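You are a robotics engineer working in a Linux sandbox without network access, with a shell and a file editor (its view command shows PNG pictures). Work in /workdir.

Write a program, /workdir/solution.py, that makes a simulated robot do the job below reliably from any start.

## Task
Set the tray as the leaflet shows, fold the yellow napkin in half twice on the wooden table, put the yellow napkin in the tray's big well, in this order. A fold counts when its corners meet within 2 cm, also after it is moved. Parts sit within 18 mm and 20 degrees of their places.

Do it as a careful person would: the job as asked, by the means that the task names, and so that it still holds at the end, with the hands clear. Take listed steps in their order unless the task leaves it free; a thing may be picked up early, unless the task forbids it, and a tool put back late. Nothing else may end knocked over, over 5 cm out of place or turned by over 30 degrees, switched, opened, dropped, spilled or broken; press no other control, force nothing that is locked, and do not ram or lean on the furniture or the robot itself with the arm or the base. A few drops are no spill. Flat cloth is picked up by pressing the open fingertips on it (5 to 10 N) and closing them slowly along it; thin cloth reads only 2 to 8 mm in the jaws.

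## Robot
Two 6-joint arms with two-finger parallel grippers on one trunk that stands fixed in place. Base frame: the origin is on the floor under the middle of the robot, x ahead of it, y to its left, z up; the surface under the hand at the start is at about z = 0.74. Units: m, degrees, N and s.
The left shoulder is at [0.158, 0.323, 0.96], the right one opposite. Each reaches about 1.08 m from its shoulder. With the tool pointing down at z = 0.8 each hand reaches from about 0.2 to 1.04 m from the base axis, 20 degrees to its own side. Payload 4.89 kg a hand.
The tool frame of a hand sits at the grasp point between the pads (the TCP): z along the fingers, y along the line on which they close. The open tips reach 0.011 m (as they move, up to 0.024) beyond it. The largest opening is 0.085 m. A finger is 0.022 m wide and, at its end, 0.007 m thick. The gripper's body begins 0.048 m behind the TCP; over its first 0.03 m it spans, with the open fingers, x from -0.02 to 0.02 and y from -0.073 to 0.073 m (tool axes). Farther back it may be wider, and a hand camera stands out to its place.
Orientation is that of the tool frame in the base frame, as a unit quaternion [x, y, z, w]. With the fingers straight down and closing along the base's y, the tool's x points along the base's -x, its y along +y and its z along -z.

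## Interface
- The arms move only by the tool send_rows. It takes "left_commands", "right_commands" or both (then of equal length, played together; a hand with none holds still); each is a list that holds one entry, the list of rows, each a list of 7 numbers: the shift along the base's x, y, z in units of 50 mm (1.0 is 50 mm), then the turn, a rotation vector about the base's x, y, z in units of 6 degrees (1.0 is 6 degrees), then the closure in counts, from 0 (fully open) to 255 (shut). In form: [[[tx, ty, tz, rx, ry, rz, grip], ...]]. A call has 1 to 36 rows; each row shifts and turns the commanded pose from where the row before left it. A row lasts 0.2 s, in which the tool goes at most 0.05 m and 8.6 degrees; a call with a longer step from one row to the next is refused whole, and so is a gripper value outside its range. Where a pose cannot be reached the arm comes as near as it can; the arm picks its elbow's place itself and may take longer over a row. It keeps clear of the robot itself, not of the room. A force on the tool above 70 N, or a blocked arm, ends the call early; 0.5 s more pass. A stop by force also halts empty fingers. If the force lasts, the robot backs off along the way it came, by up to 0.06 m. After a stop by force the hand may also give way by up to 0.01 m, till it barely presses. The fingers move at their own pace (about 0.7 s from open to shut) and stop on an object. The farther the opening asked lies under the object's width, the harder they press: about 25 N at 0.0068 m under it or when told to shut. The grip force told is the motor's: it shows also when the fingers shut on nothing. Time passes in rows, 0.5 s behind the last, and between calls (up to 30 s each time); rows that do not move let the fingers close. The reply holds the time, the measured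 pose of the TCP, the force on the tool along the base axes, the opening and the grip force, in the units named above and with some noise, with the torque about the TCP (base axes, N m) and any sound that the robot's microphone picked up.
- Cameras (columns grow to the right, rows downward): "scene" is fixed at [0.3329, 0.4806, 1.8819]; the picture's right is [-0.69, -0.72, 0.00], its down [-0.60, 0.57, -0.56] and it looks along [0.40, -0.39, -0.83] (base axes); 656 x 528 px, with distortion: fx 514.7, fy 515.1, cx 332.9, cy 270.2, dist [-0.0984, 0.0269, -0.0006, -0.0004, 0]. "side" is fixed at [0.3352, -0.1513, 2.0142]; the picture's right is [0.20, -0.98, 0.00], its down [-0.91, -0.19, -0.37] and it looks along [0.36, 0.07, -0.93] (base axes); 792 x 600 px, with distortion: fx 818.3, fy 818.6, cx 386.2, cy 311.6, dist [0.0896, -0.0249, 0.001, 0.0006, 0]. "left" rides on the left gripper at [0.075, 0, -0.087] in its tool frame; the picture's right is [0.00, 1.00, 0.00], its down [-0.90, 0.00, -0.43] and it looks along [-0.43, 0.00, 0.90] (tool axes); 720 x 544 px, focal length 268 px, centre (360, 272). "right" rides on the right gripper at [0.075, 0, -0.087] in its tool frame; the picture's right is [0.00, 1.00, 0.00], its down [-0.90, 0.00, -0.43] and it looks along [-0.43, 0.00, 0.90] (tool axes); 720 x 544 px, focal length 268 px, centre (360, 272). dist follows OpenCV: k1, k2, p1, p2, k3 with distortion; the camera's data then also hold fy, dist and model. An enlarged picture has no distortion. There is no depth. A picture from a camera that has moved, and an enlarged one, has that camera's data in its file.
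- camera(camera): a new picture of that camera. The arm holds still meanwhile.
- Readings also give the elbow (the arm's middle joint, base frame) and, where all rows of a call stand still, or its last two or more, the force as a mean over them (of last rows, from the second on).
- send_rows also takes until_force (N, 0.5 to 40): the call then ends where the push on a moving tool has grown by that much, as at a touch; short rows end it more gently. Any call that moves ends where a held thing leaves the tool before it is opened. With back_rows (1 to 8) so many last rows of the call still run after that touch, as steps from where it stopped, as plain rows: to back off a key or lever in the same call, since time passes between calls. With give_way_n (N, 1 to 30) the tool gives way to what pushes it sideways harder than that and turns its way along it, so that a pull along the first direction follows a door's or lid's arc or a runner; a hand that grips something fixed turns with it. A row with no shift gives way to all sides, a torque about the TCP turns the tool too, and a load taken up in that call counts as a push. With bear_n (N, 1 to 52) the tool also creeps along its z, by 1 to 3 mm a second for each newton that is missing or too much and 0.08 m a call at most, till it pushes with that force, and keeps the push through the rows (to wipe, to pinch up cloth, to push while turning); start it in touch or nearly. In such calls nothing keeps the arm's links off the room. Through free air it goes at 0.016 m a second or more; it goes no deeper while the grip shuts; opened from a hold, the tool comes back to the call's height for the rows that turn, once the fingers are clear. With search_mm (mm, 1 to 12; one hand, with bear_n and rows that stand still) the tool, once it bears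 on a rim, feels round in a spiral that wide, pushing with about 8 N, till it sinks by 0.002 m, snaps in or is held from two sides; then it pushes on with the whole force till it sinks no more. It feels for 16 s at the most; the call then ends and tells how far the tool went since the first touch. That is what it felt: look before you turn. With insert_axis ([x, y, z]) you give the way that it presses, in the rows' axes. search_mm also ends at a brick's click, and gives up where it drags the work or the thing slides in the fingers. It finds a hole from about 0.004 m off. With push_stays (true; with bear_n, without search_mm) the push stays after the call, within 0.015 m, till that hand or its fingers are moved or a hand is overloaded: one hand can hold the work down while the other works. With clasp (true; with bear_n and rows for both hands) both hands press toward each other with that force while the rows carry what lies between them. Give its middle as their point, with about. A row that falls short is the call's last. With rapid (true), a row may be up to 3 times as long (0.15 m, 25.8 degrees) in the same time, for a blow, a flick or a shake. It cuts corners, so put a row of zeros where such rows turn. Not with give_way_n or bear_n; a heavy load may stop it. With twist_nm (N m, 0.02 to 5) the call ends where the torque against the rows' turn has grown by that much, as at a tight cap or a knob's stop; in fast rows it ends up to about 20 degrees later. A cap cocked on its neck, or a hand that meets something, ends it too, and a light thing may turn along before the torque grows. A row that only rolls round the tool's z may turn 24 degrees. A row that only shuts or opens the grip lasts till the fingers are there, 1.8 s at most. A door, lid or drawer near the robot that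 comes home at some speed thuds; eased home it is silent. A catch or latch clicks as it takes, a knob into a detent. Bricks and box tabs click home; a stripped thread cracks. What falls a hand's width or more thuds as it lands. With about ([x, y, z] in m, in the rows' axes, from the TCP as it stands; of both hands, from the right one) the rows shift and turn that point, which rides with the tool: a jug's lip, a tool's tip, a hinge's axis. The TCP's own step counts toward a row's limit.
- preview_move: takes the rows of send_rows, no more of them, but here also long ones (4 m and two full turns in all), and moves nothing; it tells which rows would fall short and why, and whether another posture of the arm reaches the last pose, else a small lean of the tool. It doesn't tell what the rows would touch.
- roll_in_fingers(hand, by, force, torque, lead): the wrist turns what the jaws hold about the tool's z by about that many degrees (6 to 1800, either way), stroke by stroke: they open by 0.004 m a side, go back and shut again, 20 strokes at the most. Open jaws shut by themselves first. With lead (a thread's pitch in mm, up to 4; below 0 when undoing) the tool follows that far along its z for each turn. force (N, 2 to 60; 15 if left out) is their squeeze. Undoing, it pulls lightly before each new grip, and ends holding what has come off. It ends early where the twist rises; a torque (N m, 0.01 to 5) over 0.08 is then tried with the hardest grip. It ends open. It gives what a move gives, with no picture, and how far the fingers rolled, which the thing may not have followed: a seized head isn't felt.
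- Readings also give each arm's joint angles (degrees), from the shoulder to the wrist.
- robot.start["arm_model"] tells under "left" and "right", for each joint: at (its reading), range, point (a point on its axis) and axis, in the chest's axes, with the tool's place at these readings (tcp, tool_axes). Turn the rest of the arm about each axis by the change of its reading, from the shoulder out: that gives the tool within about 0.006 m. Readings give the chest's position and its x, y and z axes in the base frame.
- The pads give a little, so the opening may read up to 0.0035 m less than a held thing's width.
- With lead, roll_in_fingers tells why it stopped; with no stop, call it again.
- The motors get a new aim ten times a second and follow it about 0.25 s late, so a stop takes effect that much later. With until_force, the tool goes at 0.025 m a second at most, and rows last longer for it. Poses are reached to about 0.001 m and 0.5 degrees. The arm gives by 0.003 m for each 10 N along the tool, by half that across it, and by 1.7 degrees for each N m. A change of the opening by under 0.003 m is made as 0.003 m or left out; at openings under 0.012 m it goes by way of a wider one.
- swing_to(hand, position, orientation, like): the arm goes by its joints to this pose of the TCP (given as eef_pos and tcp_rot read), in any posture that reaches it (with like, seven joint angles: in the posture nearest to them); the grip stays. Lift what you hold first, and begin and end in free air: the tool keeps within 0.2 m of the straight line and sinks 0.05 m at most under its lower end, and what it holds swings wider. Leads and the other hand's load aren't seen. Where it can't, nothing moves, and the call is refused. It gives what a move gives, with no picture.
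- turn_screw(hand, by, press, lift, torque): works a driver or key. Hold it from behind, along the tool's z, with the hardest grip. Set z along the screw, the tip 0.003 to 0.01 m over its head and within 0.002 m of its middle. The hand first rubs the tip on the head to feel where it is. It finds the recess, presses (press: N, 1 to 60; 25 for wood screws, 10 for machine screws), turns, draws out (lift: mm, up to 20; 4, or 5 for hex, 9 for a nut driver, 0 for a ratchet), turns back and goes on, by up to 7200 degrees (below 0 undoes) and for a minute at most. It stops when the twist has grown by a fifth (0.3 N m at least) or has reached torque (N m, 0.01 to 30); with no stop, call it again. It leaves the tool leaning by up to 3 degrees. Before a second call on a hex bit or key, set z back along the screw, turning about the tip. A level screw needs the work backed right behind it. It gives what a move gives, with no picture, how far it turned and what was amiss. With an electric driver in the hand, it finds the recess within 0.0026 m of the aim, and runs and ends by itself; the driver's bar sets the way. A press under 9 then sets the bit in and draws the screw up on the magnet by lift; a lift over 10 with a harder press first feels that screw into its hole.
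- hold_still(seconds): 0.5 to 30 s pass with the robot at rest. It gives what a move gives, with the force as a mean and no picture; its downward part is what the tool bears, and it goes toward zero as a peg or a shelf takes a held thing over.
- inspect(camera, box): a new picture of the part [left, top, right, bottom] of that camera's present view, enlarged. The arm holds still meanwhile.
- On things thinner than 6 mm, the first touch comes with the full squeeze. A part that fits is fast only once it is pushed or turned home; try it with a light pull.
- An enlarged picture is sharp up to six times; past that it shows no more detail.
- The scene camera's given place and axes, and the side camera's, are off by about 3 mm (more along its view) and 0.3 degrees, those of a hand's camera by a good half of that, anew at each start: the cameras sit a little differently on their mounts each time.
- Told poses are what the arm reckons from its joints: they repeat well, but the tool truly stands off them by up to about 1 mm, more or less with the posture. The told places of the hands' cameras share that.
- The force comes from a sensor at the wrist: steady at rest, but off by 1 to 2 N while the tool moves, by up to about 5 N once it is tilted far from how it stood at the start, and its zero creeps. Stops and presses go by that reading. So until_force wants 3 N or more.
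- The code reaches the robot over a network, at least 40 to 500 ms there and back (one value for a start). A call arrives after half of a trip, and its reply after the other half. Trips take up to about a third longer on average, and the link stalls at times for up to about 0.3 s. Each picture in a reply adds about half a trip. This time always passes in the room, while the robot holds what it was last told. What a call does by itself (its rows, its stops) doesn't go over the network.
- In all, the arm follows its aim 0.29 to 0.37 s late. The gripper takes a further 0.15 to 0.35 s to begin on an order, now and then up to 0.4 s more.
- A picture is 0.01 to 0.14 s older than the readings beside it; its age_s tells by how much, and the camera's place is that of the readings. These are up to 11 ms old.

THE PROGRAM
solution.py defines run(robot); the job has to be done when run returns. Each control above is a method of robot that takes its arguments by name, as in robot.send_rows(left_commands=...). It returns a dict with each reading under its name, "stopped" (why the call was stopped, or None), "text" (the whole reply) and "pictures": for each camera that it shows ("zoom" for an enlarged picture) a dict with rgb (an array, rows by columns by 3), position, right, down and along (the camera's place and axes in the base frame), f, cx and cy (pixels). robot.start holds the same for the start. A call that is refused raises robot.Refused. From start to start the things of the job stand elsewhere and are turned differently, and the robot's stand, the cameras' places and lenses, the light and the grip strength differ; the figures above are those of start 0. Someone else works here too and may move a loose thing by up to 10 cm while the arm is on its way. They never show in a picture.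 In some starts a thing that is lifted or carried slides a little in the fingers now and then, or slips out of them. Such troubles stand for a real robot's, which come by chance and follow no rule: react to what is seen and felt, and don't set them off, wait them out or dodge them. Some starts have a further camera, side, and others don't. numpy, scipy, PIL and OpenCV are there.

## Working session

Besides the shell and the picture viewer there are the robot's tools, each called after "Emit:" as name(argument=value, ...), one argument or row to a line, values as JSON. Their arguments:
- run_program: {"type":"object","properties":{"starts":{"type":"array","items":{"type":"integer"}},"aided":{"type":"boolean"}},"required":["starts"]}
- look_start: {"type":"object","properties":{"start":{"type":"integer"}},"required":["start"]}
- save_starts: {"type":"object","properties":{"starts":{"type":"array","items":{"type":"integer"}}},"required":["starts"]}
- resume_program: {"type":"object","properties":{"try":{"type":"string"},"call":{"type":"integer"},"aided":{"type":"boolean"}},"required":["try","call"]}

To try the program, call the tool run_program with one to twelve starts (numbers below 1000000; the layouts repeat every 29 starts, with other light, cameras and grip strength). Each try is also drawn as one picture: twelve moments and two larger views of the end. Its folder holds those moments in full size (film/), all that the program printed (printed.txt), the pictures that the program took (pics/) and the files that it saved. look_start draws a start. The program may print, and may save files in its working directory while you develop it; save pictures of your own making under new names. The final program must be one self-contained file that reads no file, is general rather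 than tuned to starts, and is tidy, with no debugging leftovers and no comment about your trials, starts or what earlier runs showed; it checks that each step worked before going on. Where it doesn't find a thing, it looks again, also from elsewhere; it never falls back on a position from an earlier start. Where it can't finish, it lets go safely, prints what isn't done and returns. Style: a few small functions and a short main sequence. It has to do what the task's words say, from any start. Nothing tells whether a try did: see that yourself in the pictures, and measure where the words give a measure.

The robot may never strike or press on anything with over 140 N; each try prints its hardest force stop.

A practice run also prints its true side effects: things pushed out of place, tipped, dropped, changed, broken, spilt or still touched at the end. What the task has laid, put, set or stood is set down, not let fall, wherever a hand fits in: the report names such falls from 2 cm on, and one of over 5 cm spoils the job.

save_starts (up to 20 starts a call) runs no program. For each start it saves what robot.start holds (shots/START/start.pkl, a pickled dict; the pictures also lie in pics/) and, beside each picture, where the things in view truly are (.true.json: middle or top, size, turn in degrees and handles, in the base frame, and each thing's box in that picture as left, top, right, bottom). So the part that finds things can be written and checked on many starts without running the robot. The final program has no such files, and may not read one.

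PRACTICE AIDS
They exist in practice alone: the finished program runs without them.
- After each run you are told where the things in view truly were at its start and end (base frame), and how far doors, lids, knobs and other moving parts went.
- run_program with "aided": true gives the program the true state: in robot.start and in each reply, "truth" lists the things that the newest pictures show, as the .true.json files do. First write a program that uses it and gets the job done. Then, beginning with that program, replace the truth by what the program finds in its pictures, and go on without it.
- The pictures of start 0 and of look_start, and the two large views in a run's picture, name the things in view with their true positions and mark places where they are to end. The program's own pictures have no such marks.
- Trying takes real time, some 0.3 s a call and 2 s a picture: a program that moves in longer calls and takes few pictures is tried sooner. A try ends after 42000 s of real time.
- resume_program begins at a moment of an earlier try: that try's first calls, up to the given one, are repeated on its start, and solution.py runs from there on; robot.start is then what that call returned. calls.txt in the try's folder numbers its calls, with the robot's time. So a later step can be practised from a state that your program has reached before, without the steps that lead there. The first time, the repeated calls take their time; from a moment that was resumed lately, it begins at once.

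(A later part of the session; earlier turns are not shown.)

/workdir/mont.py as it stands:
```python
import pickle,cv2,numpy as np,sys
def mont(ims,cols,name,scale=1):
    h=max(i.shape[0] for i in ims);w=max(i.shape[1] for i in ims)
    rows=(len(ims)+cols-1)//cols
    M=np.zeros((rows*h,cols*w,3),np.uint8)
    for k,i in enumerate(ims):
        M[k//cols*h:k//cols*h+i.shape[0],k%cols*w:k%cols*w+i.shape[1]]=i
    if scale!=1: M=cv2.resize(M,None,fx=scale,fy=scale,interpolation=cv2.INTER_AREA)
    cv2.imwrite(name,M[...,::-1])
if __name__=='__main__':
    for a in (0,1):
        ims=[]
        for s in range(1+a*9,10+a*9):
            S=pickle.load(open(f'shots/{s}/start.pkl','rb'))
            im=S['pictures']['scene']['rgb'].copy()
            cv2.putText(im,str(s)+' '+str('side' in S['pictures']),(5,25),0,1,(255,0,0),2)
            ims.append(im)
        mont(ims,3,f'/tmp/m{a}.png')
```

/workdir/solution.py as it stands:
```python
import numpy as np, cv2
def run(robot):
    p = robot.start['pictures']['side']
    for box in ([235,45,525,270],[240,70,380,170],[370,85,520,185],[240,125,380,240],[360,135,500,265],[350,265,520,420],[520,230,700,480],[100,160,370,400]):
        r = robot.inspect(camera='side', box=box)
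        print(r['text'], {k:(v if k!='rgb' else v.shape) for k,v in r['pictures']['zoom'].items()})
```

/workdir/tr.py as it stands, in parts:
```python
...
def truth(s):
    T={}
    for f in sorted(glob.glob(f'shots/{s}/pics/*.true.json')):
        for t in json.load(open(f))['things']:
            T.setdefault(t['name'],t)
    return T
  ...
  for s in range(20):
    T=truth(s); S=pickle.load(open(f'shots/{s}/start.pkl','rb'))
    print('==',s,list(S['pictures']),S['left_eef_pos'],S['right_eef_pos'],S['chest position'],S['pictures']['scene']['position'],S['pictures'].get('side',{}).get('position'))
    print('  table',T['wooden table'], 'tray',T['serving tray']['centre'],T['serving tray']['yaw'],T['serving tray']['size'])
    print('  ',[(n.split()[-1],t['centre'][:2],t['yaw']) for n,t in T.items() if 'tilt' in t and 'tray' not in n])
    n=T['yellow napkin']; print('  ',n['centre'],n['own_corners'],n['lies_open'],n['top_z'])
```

View /tmp/a.png

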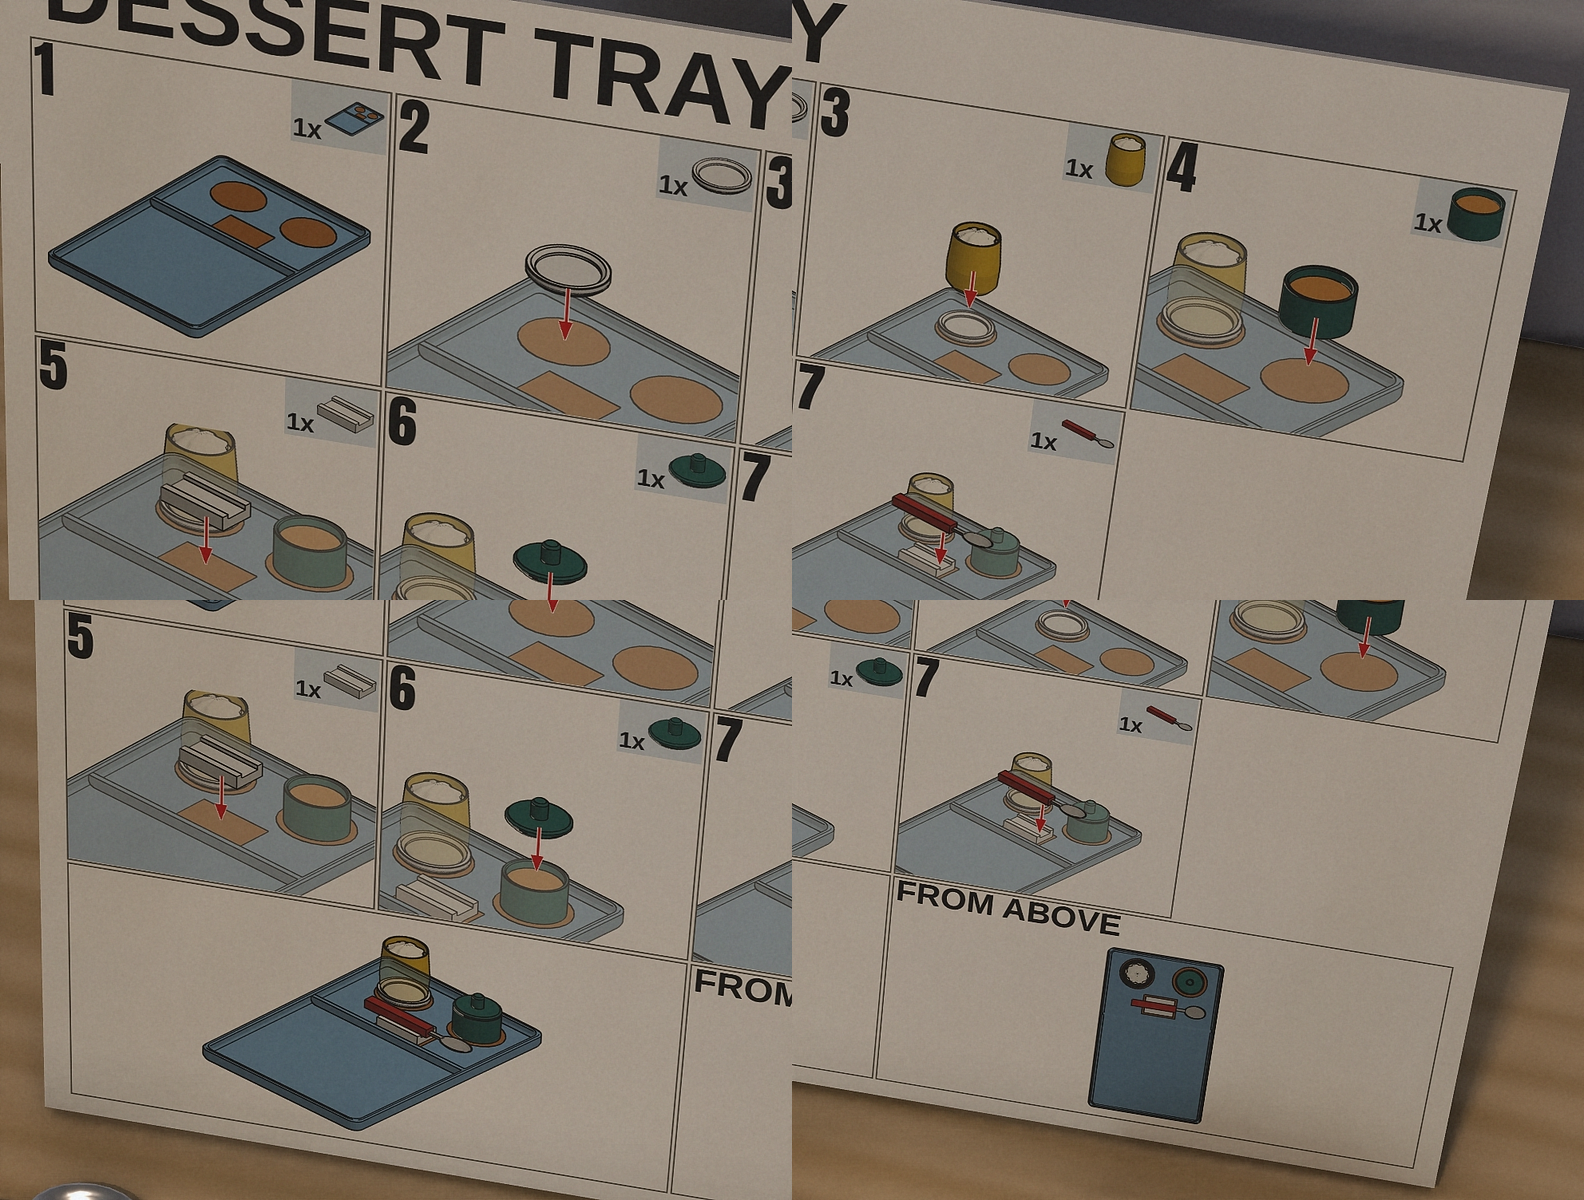

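View /tmp/b.png

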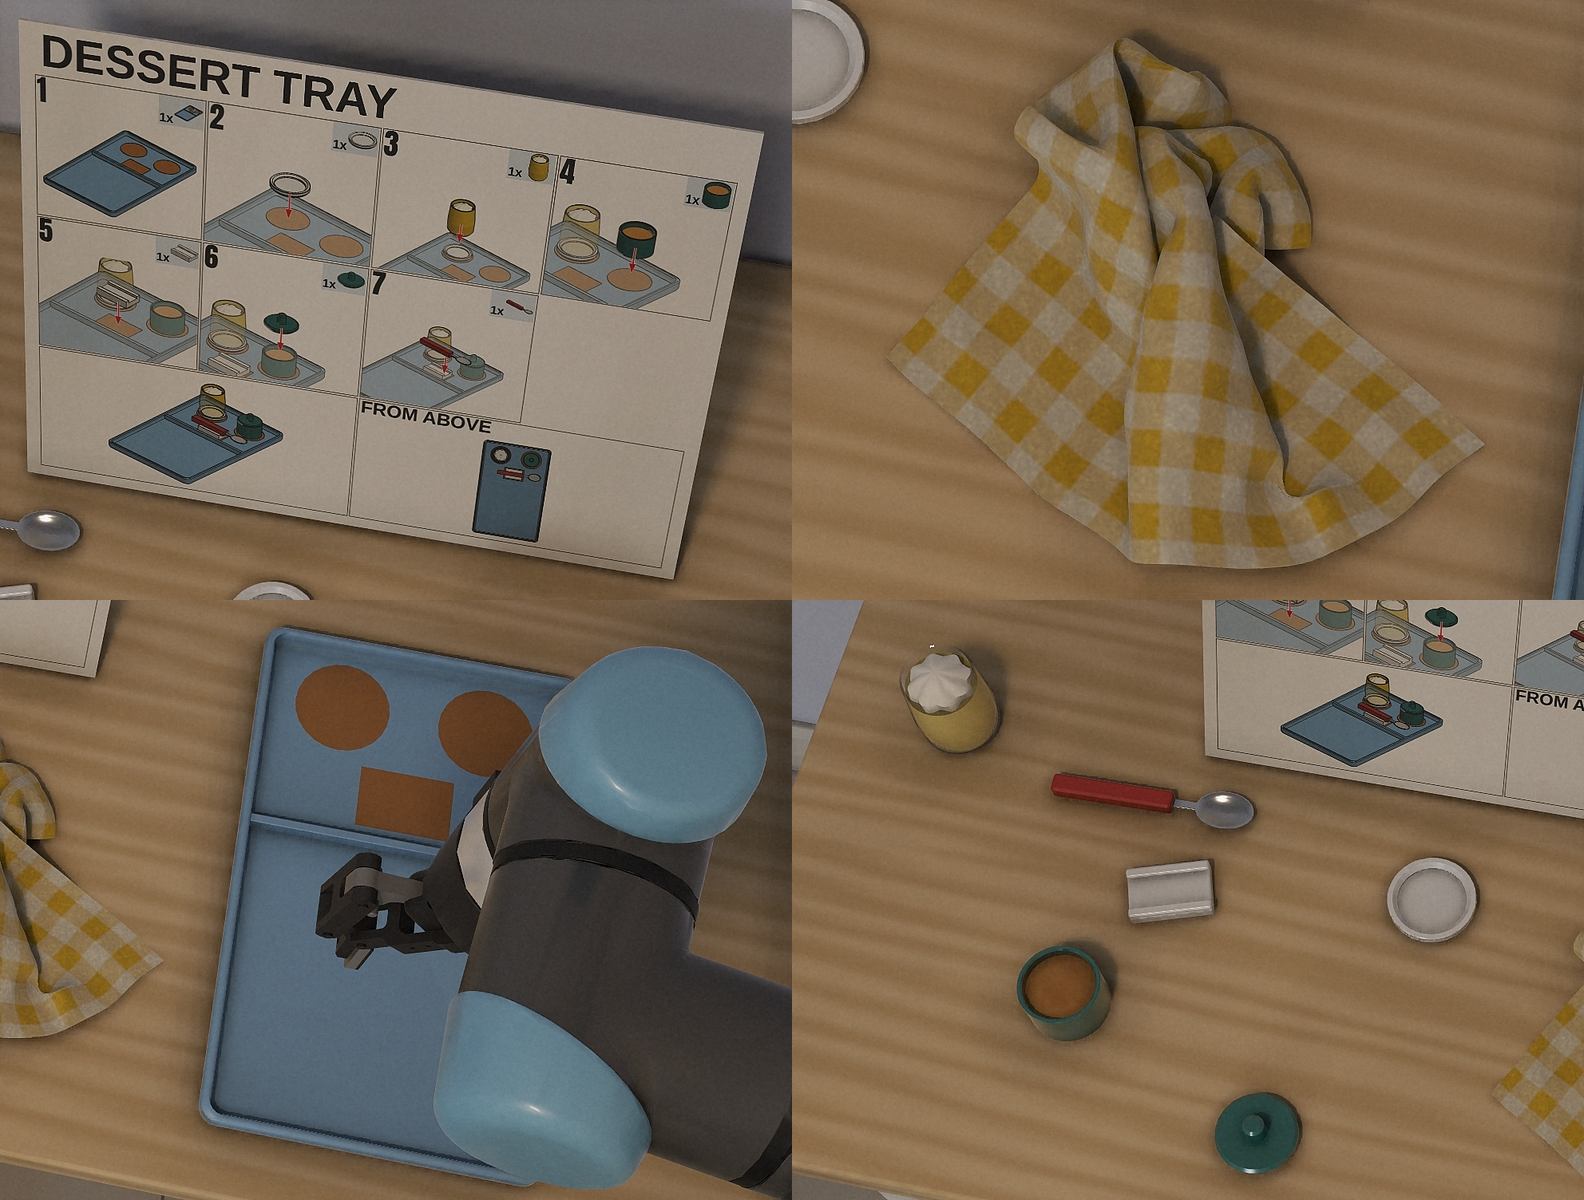

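```bash
cd /workdir; cat > geo.py <<'E'
import numpy as np, cv2, json, pickle
def load(f):
    p={k:(np.array(v) if isinstance(v,list) else v) for k,v in json.load(open(f.replace('.png','.json'))).items()}
    p['rgb']=cv2.imread(f)[...,::-1].copy(); return p
def project(p,P):
    d=np.asarray(P,float)-p['position']; z=d@p['along']
    x=d@p['right']/z; y=d@p['down']/z
    if 'dist' in p:
        k1,k2,p1,p2,k3=p['dist']; r=x*x+y*y; g=1+k1*r+k2*r*r+k3*r**3
        x,y=x*g+2*p1*x*y+p2*(r+2*x*x), y*g+p1*(r+2*y*y)+2*p2*x*y
    return np.stack([p['f']*x+p['cx'],p.get('fy',p['f'])*y+p['cy']],-1)
def ortho(p,c,yaw,w,h,res,z):
    # up = table's forward (yaw), right = to the right
    f=np.array([np.cos(yaw),np.sin(yaw),0]); r=np.array([np.sin(yaw),-np.cos(yaw),0])
    u=(np.arange(int(w/res))-int(w/res)/2)*res; v=(np.arange(int(h/res))-int(h/res)/2)*res
    P=np.array([c[0],c[1],z])+u[None,:,None]*r-v[:,None,None]*f
    uv=project(p,P).astype(np.float32)
    return cv2.remap(p['rgb'],uv[...,0],uv[...,1],cv2.INTER_CUBIC)
E
python3 - <<'E'
from geo import *; from tr import truth; from mont import mont
ims=[]
for s in range(20):
    S=pickle.load(open(f'shots/{s}/start.pkl','rb')); T=truth(s)
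    yaw=np.radians(T['wooden table']['yaw']+90); n=T['yellow napkin']
    best=None
    for c in ('side','scene','right'):
        o=ortho(S['pictures'][c],n['centre'],yaw,.38,.38,.001,.745)
        h=cv2.cvtColor(o,cv2.COLOR_RGB2HSV); sc=((h[...,0]>19)&(h[...,0]<30)&(h[...,1]>130)).sum()*(1.2 if c=='side' else 1)
        if best is None or sc>best[0]: best=(sc,o)
    o=best[1]; cv2.putText(o,str(s),(5,25),0,1,(255,0,0),2); ims.append(o)
mont(ims,5,'/tmp/a.png')
p=load('runs/002_start0/pics/005_zoom.png')
src=np.float32([[1107-792,947-600],[1224-792,965-600],[1199-792,1124-600],[1088-792,1106-600]])
o=cv2.warpPerspective(p['rgb'],cv2.getPerspectiveTransform(src,np.float32([[20,20],[460,20],[460,740],[20,740]])),(480,760),flags=cv2.INTER_CUBIC)
S=pickle.load(open(f'shots/0/start.pkl','rb'))
o2=ortho(S['pictures']['right'],(.825,-.42),0,.24,.38,.0005,.745)
ims=[o,o2]
for s in (1,10):
    S=pickle.load(open(f'shots/{s}/start.pkl','rb'));T=truth(s)
    ims.append(ortho(S['pictures']['right'],T['serving tray']['centre'],0,.24,.38,.0005,.745))
mont(ims,4,'/tmp/b.png')
E
```

```text
(no output)
```

View /tmp/a.png

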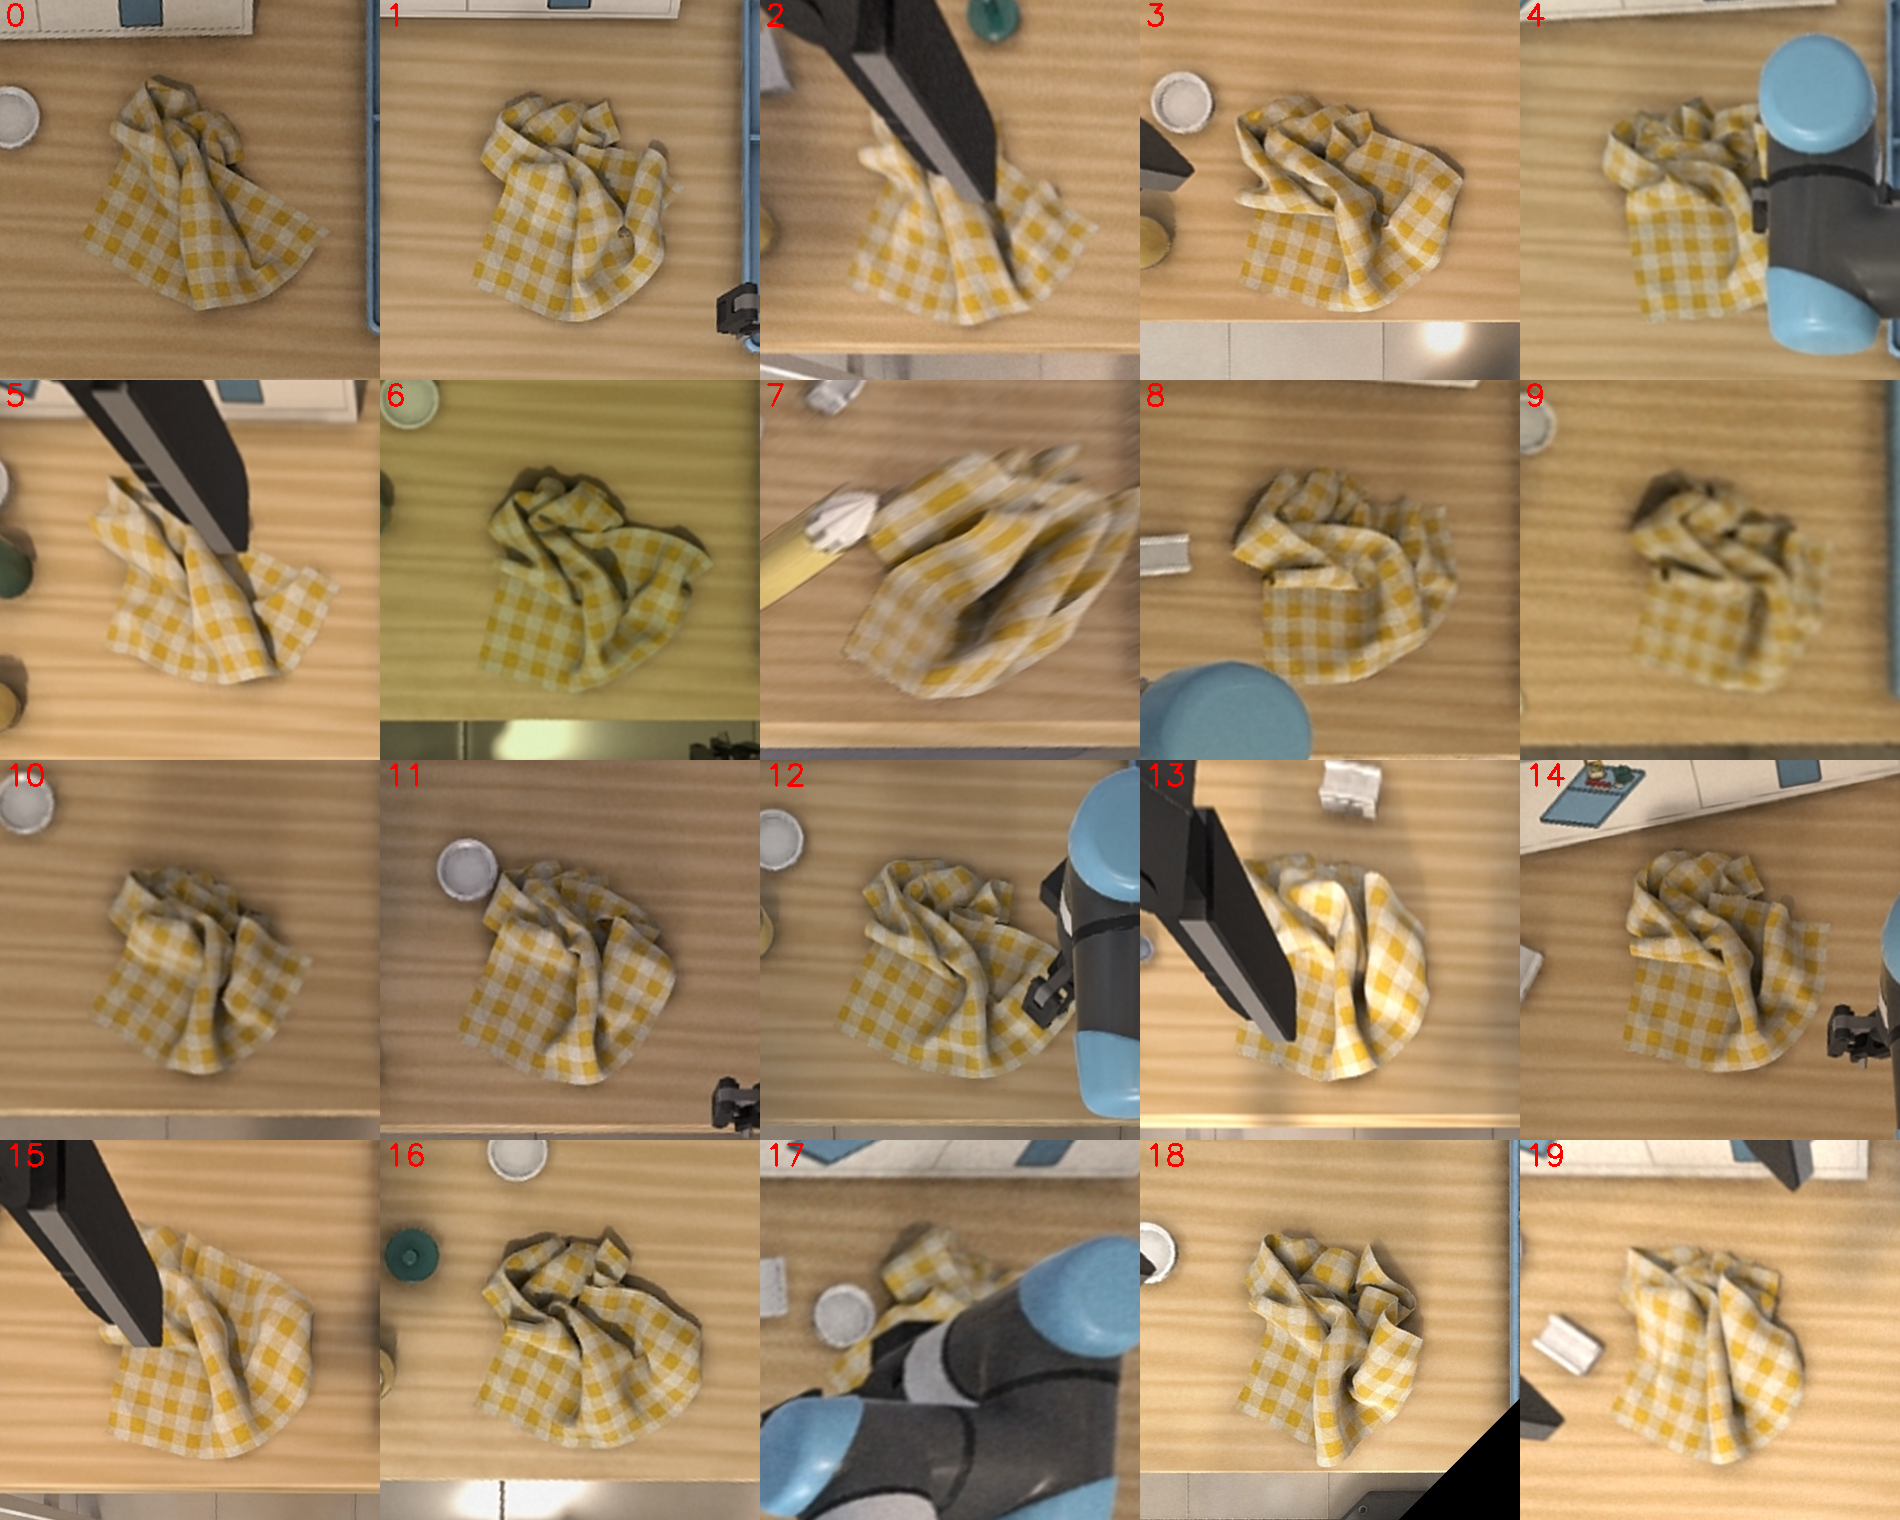

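View /tmp/b.png

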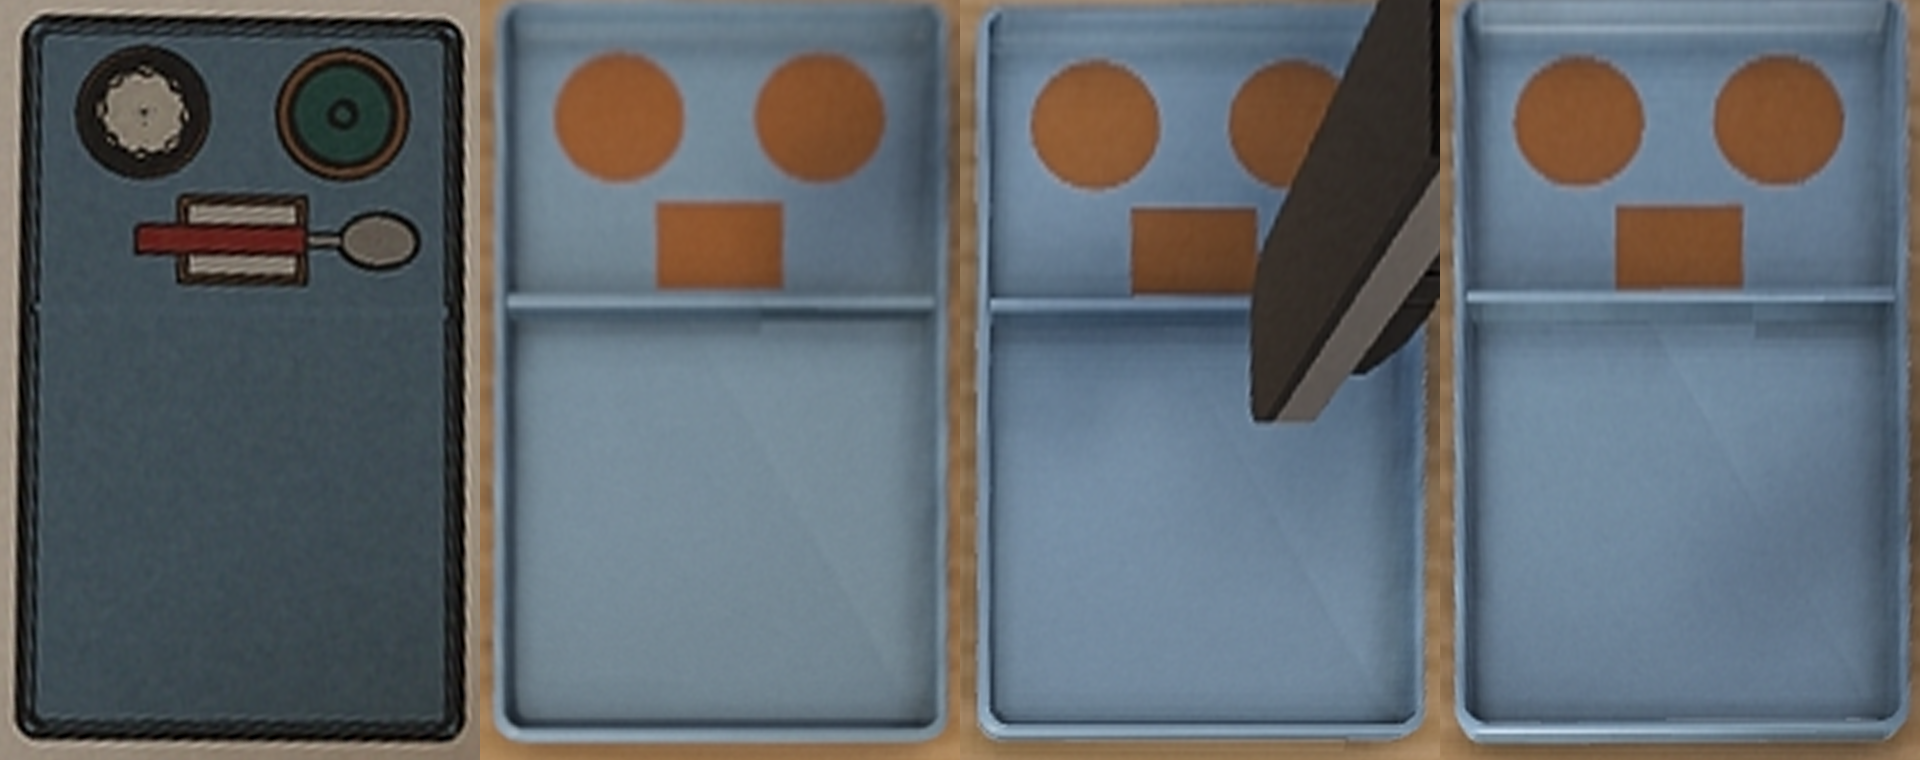

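```bash
cd /workdir; mkdir -p dev; cat > dev/lib0.py <<'E'
import numpy as np, cv2, time
from scipy.spatial.transform import Rotation as Rot, Slerp
UP = np.array([0., 0., 1.])
def unit(a): return np.array([np.cos(np.radians(a)), np.sin(np.radians(a)), 0.])
def tool(yaw, tilt=0., lean=None):
    lean = yaw if lean is None else lean
    return Rot.from_rotvec(-np.radians(tilt) * unit(lean + 90)) * Rot.from_euler('z', yaw, degrees=True) * Rot.from_quat([0, 1, 0, 0])
def counts(w): return float(np.clip(255 * (1 - w / 0.085), 0, 255))
class Bot:
    def __init__(s, robot):
        s.robot = robot; s.last = robot.start
        s.grip = {h: (255. if s.last[h + '_gripper_width'] < .008 else counts(s.last[h + '_gripper_width'])) for h in ('left', 'right')}
    def pos(s, h): return np.array(s.last[h + '_eef_pos'])
    def rot(s, h): return Rot.from_quat(s.last[h + '_tcp_rot'])
    def width(s, h): return s.last[h + '_gripper_width']
    def force(s, h): return np.array(s.last[h + '_ft_force'])
    def send(s, rows, **kw):
        n = len(next(iter(rows.values())))
        for i in range(0, n, 36):
            t = time.time()
            s.last = s.robot.send_rows(**{h + '_commands': [[list(map(float, r)) for r in v[i:i + 36]]] for h, v in rows.items()}, **kw)
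            if s.last['stopped']: print('STOP', s.last['stopped']); break
        for h in rows: s.grip[h] = rows[h][-1][6]
        return s.last
    def path(s, ways, speed=.2, **kw):
        """ways: hand -> list of (pos, rot or None, grip or None)"""
        rows = {h: [] for h in ways}
        cur = {h: (s.pos(h), s.rot(h), s.grip[h]) for h in ways}
        for k in range(len(next(iter(ways.values())))):
            st = {}; n = 1
            for h in ways:
                w = tuple(ways[h][k]) + (None, None)
                p = cur[h][0] if w[0] is None else np.array(w[0], float); r = cur[h][1] if w[1] is None else w[1]; g = cur[h][2] if w[2] is None else w[2]
                st[h] = (p - cur[h][0], (r * cur[h][1].inv()).as_rotvec(degrees=True), cur[h][2], g); cur[h] = (p, r, g)
                n = max(n, int(np.ceil(np.linalg.norm(st[h][0]) / (speed * .2))), int(np.ceil(np.linalg.norm(st[h][1]) / 8)))
            for h, (d, v, g0, g1) in st.items():
                rows[h] += [[*(d / n / .05), *(v / n / 6), g1] for i in range(n)]
        return s.send(rows, **kw)
    def go(s, h, p, r=None, g=None, **kw): return s.path({h: [(p, r, g)]}, **kw)
    def jaws(s, hs, g, n=1, hold=0, **kw):
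        return s.send({h: [[0] * 6 + [s.grip[h] + (g - s.grip[h]) * min(1, (i + 1) / n)] for i in range(n + hold)] for h in hs}, **kw)
    def show(s, h, tag=''):
        print(tag, 't', s.last['time_s'], h, s.pos(h), 'F', s.force(h), 'w', s.width(h), s.last[h + '_gripper_force'])
    def truth(s, r=None):
        return {t['name']: t for t in (r or s.last).get('truth', [])}
    def zoom(s, cam, c, size):
        p = s.robot.start['pictures'].get(cam) if cam in ('scene', 'side') else None
        if p is None: p = s.robot.camera(camera=cam)['pictures'][cam]
        d = np.array(c) - p['position']; z = d @ p['along']
        u, v, r = p['f'] * (d @ p['right']) / z + p['cx'], p['f'] * (d @ p['down']) / z + p['cy'], p['f'] * size / 2 / z
        H, W = p['rgb'].shape[:2]
        return s.robot.inspect(camera=cam, box=[int(max(0, u - r * 1.3)), int(max(0, v - r)), int(min(W, u + r * 1.3)), int(min(H, v + r))])
E
cat > dev/e1.py <<'E'
def run(robot):
    b = Bot(robot)
    T = b.truth(); print(robot.start['truth'])
    t0=time.time()
    c = np.array(T['yellow napkin']['own_corners'][3])
    r = b.go('left', [.55,.3,1.0]); print(r['text'], r.keys(), time.time()-t0)
    r = b.go('left', [.72,-.03,.86], tool(-30)); print(time.time()-t0, r['time_s'])
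    robot.camera(camera='left'); print(time.time()-t0)
    for g in (50,100,150,200,230,255,200,150):
        b.jaws(['left'],g); b.show('left',g)
    print(time.time()-t0)
    b.go('left',[.68,0.0,.78])
    b.go('left',[.68,0.0,.74],until_force=4); b.show('left','touch')
    b.zoom('scene',[.68,0,.82],.25)
    b.go('left',[.68,0.0,.78],g=0)
    b.go('left',[.68,0.0,.74],until_force=4); b.show('left','touch')
    b.go('left',[.68,0.0,.78],g=255)
    b.go('left',[.68,0.0,.74],until_force=4); b.show('left','touch')
    b.go('left',[.68,0.0,.80],g=0)
    print(time.time()-t0)
E
cat dev/lib0.py dev/e1.py > solution.py
```

```text
(no output)
```

Emit:
run_program(
  starts=[0],
  aided=true,
)

```text
start 0: the program ran to its end; ended at 34 s after 19 calls; force stops 0; side effects: none; picture: runs/003_start0/film.png
truly, at the start (base frame, m): small saucer middle [0.862, 0.045, 0.745], turned 106.0 degrees; small pudding glass middle [0.929, 0.396, 0.774], turned 19.0 degrees; crumb pot middle [0.743, 0.264, 0.757], turned -49.0 degrees; spoon rest middle [0.832, 0.219, 0.746], turned -71.0 degrees; crumb pot lid middle [0.679, 0.119, 0.753], turned -175.0 degrees; red sundae spoon middle [0.897, 0.249, 0.746], turned -88.0 degrees; yellow napkin middle [0.794, -0.132, 0.757], its own corners [[0.835, -0.115, 0.741], [0.862, -0.163, 0.75], [0.75, -0.274, 0.741], [0.737, -0.022, 0.742]], 34% lying open; wooden table top [0.898, -0.095, 0.74], turned -90.0 degrees; tray's big well top [0.753, -0.42, 0.745], turned -90.0 degrees; serving tray middle [0.825, -0.42, 0.749], turned -90.0 degrees
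truly, at the end (base frame, m): small saucer middle [0.862, 0.045, 0.745], turned 106.0 degrees; small pudding glass middle [0.929, 0.396, 0.774], turned 19.0 degrees; crumb pot middle [0.743, 0.264, 0.757], turned -49.0 degrees; spoon rest middle [0.832, 0.219, 0.746], turned -71.0 degrees; crumb pot lid middle [0.679, 0.119, 0.753], turned -175.0 degrees; red sundae spoon middle [0.897, 0.249, 0.746], turned -88.0 degrees; yellow napkin middle [0.794, -0.132, 0.757], its own corners [[0.835, -0.115, 0.741], [0.862, -0.163, 0.75], [0.75, -0.274, 0.741], [0.737, -0.022, 0.742]], 34% lying open; wooden table top [0.898, -0.095, 0.74], turned -90.0 degrees; tray's big well top [0.753, -0.42, 0.745], turned -90.0 degrees; serving tray middle [0.825, -0.42, 0.749], turned -90.0 degrees; tray leaflet middle [1.037, 0.015, 0.873], turned -89.0 degrees
.4]
left_torque: [-0.05, 0.04, 0.02]
left_gripper_width: 0.0852
left_gripper_force: 0.0
left_joint angles: [-1.5, 2.9, 0.0, 108.4, 111.2, 90.2, -1.4]
left_elbow: [0.0809, 0.4138, 1.3839]
right_eef_pos: [0.6744, -0.3842, 1.0561]
right_tcp_rot: [0.0, 1.0, -0.001, 0.0]
right_ft_force: [-0.3, -0.1, 0.0]
right_torque: [0.02, -0.05, 0.0]
right_gripper_width: 0.0852
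right_gripper_force: 0.1
right_joint angles: [-9.2, 15.7, 0.0, 84.7, 100.5, 90.1, -9.2]
right_elbow: [0.1751, -0.431, 1.3689]
left joints allow a turn about the tool's z of: [170.0, -170.0]
chest position: [-0.0001, 0.0, 0.9601]
chest axes: [[1.0, -0.0001, 0.0001], [0.0001, 1.0, 0.0], [-0.0001, 0.0, 1.0]] dict_keys(['stopped', 'text', 'time_s', 'left_eef_pos', 'left_tcp_rot', 'left_ft_force', 'left_torque', 'left_gripper_width', 'left_gripper_force', 'left_joint angles', 'left_elbow', 'right_eef_pos', 'right_tcp_rot', 'right_ft_force', 'right_torque', 'right_gripper_width', 'right_gripper_force', 'right_joint angles', 'right_elbow', "left joints allow a turn about the tool's z of", 'chest position', 'chest axes', 'truth', 'pictures']) 5.5374414920806885
10.473447799682617 6.2
12.271657943725586
50 t 9.2 left [ 0.7208 -0.0292  0.8597] F [0.2 0.4 0.6] w 0.0684 0.1
100 t 10.9 left [ 0.7209 -0.029   0.8599] F [0.2 0.4 0.5] w 0.0525 0.1
150 t 12.4 left [ 0.7209 -0.029   0.8599] F [0.2 0.4 0.6] w 0.0351 0.0
200 t 13.9 left [ 0.7209 -0.029   0.8599] F [0.2 0.5 0.6] w 0.0183 0.0
230 t 15.8 left [ 0.7209 -0.029   0.8599] F [0.3 0.4 0.7] w 0.0084 0.0
255 t 17.1 left [ 0.7209 -0.029   0.8599] F [0.2 0.4 0.7] w 0.0 20.4
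200 t 18.6 left [ 0.7209 -0.029   0.8599] F [0.1 0.5 0.6] w 0.018 0.0
150 t 20.2 left [ 0.7209 -0.029   0.8599] F [0.1 0.4 0.5] w 0.0348 0.1
42.88574504852295
STOP stopped in row 2 (left hand): the force on the tool changed by as much as was asked; the commanded pose now lies on the row's line, as far along as the tool got
touch t 23.7 left [0.6801 0.     0.7635] F [-0.3  0.6  1.8] w 0.0351 0.3
STOP stopped in row 1 (left hand): the force on the tool changed by as much as was asked; the commanded pose now lies on the row's line, as far along as the tool got
touch t 28.3 left [6.796e-01 7.000e-04 7.513e-01] F [ 0.3 -0.3  2.3] w 0.0852 0.1
STOP stopped in row 1 (left hand): the force on the tool changed by as much as was asked; the commanded pose now lies on the row's line, as far along as the tool got
touch t 32.0 left [ 6.801e-01 -1.000e-04  7.643e-01] F [0.1 0.2 1.5] w 0.0 20.7
74.48124742507935
```

```bash
cd /workdir; d=$(ls -d runs/* | tail -1); ls $d/pics; cat $d/calls.txt; cat $d/printed.txt | cut -c1-600
```

```text
000_left.json
000_left.png
000_right.json
000_right.png
000_scene.json
000_scene.png
000_side.json
000_side.png
004_left.json
004_left.png
018_zoom.json
018_zoom.png
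1 2.4 s send_rows
2 6.2 s send_rows
3 6.5 s camera
4 9.2 s send_rows
5 10.9 s send_rows
6 12.4 s send_rows
7 13.9 s send_rows
8 15.8 s send_rows
9 17.1 s send_rows
10 18.6 s send_rows
11 20.2 s send_rows
12 21.7 s send_rows
13 23.7 s send_rows
14 24.0 s inspect
15 25.9 s send_rows
16 28.3 s send_rows
17 30.0 s send_rows
18 32.0 s send_rows
19 33.6 s send_rows
[{'name': 'small saucer', 'centre': [0.862, 0.045, 0.745], 'size': [0.06, 0.06, 0.009], 'yaw': 106.0, 'tilt': 0, 'foot_top_z': [0.74, 0.749]}, {'name': 'small pudding glass', 'centre': [0.929, 0.396, 0.774], 'size': [0.056, 0.056, 0.068], 'yaw': 19.0, 'tilt': 0, 'foot_top_z': [0.74, 0.808]}, {'name': 'crumb pot', 'centre': [0.743, 0.264, 0.757], 'size': [0.054, 0.054, 0.035], 'yaw': -49.0, 'tilt': 0, 'foot_top_z': [0.74, 0.775]}, {'name': 'spoon rest', 'centre': [0.832, 0.219, 0.746], 'size': [0.056, 0.036, 0.013], 'yaw': -71.0, 'tilt': 0, 'foot_top_z': [0.74, 0.753]}, {'name': 'crumb pot lid'
time_s: 2.4
left_eef_pos: [0.5493, 0.2993, 1.0002]
left_tcp_rot: [0.0, 1.0, 0.002, 0.0]
left_ft_force: [0.2, 0.3, 0.4]
left_torque: [-0.05, 0.04, 0.02]
left_gripper_width: 0.0852
left_gripper_force: 0.0
left_joint angles: [-1.5, 2.9, 0.0, 108.4, 111.2, 90.2, -1.4]
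left_elbow: [0.0809, 0.4138, 1.3839]
right_eef_pos: [0.6744, -0.3842, 1.0561]
right_tcp_rot: [0.0, 1.0, -0.001, 0.0]
right_ft_force: [-0.3, -0.1, 0.0]
right_torque: [0.02, -0.05, 0.0]
right_gripper_width: 0.0852
right_gripper_force: 0.1
right_joint angles: [-9.2, 15.7, 0.0, 84.7, 100.5, 90.1, -9.2]
right_elbow: [0.1751, -0.431, 1.3689]
left joints allow a turn about the tool's z of: [170.0, -170.0]
chest position: [-0.0001, 0.0, 0.9601]
chest axes: [[1.0, -0.0001, 0.0001], [0.0001, 1.0, 0.0], [-0.0001, 0.0, 1.0]] dict_keys(['stopped', 'text', 'time_s', 'left_eef_pos', 'left_tcp_rot', 'left_ft_force', 'left_torque', 'left_gripper_width', 'left_gripper_force', 'left_joint angles', 'left_elbow', 'right_eef_pos', 'right_tcp_rot', 'right_ft_force', 'right_torque', 'right_gripper_width', 'right_gripper_force', 'right_joint angles', 'right_elbow', "left joints allow a turn about the tool's z of", 'chest position', 'chest axes', 'truth', 'pictures']) 5.5374414920806885
10.473447799682617 6.2
12.271657943725586
50 t 9.2 left [ 0.7208 -0.0292  0.8597] F [0.2 0.4 0.6] w 0.0684 0.1
100 t 10.9 left [ 0.7209 -0.029   0.8599] F [0.2 0.4 0.5] w 0.0525 0.1
150 t 12.4 left [ 0.7209 -0.029   0.8599] F [0.2 0.4 0.6] w 0.0351 0.0
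200 t 13.9 left [ 0.7209 -0.029   0.8599] F [0.2 0.5 0.6] w 0.0183 0.0
230 t 15.8 left [ 0.7209 -0.029   0.8599] F [0.3 0.4 0.7] w 0.0084 0.0
255 t 17.1 left [ 0.7209 -0.029   0.8599] F [0.2 0.4 0.7] w 0.0 20.4
200 t 18.6 left [ 0.7209 -0.029   0.8599] F [0.1 0.5 0.6] w 0.018 0.0
150 t 20.2 left [ 0.7209 -0.029   0.8599] F [0.1 0.4 0.5] w 0.0348 0.1
42.88574504852295
STOP stopped in row 2 (left hand): the force on the tool changed by as much as was asked; the commanded pose now lies on the row's line, as far along as the tool got
touch t 23.7 left [0.6801 0.     0.7635] F [-0.3  0.6  1.8] w 0.0351 0.3
STOP stopped in row 1 (left hand): the force on the tool changed by as much as was asked; the commanded pose now lies on the row's line, as far along as the tool got
touch t 28.3 left [6.796e-01 7.000e-04 7.513e-01] F [ 0.3 -0.3  2.3] w 0.0852 0.1
STOP stopped in row 1 (left hand): the force on the tool changed by as much as was asked; the commanded pose now lies on the row's line, as far along as the tool got
touch t 32.0 left [ 6.801e-01 -1.000e-04  7.643e-01] F [0.1 0.2 1.5] w 0.0 20.7
74.48124742507935
```

```bash
cd /workdir; python3 -c "
import cv2,glob
from mont import mont
ims=[cv2.imread(f)[...,::-1] for f in ['runs/003_start0/pics/018_zoom.png','runs/003_start0/pics/004_left.png']]
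mont(ims,2,'/tmp/a.png')"
```

```text
(no output)
```

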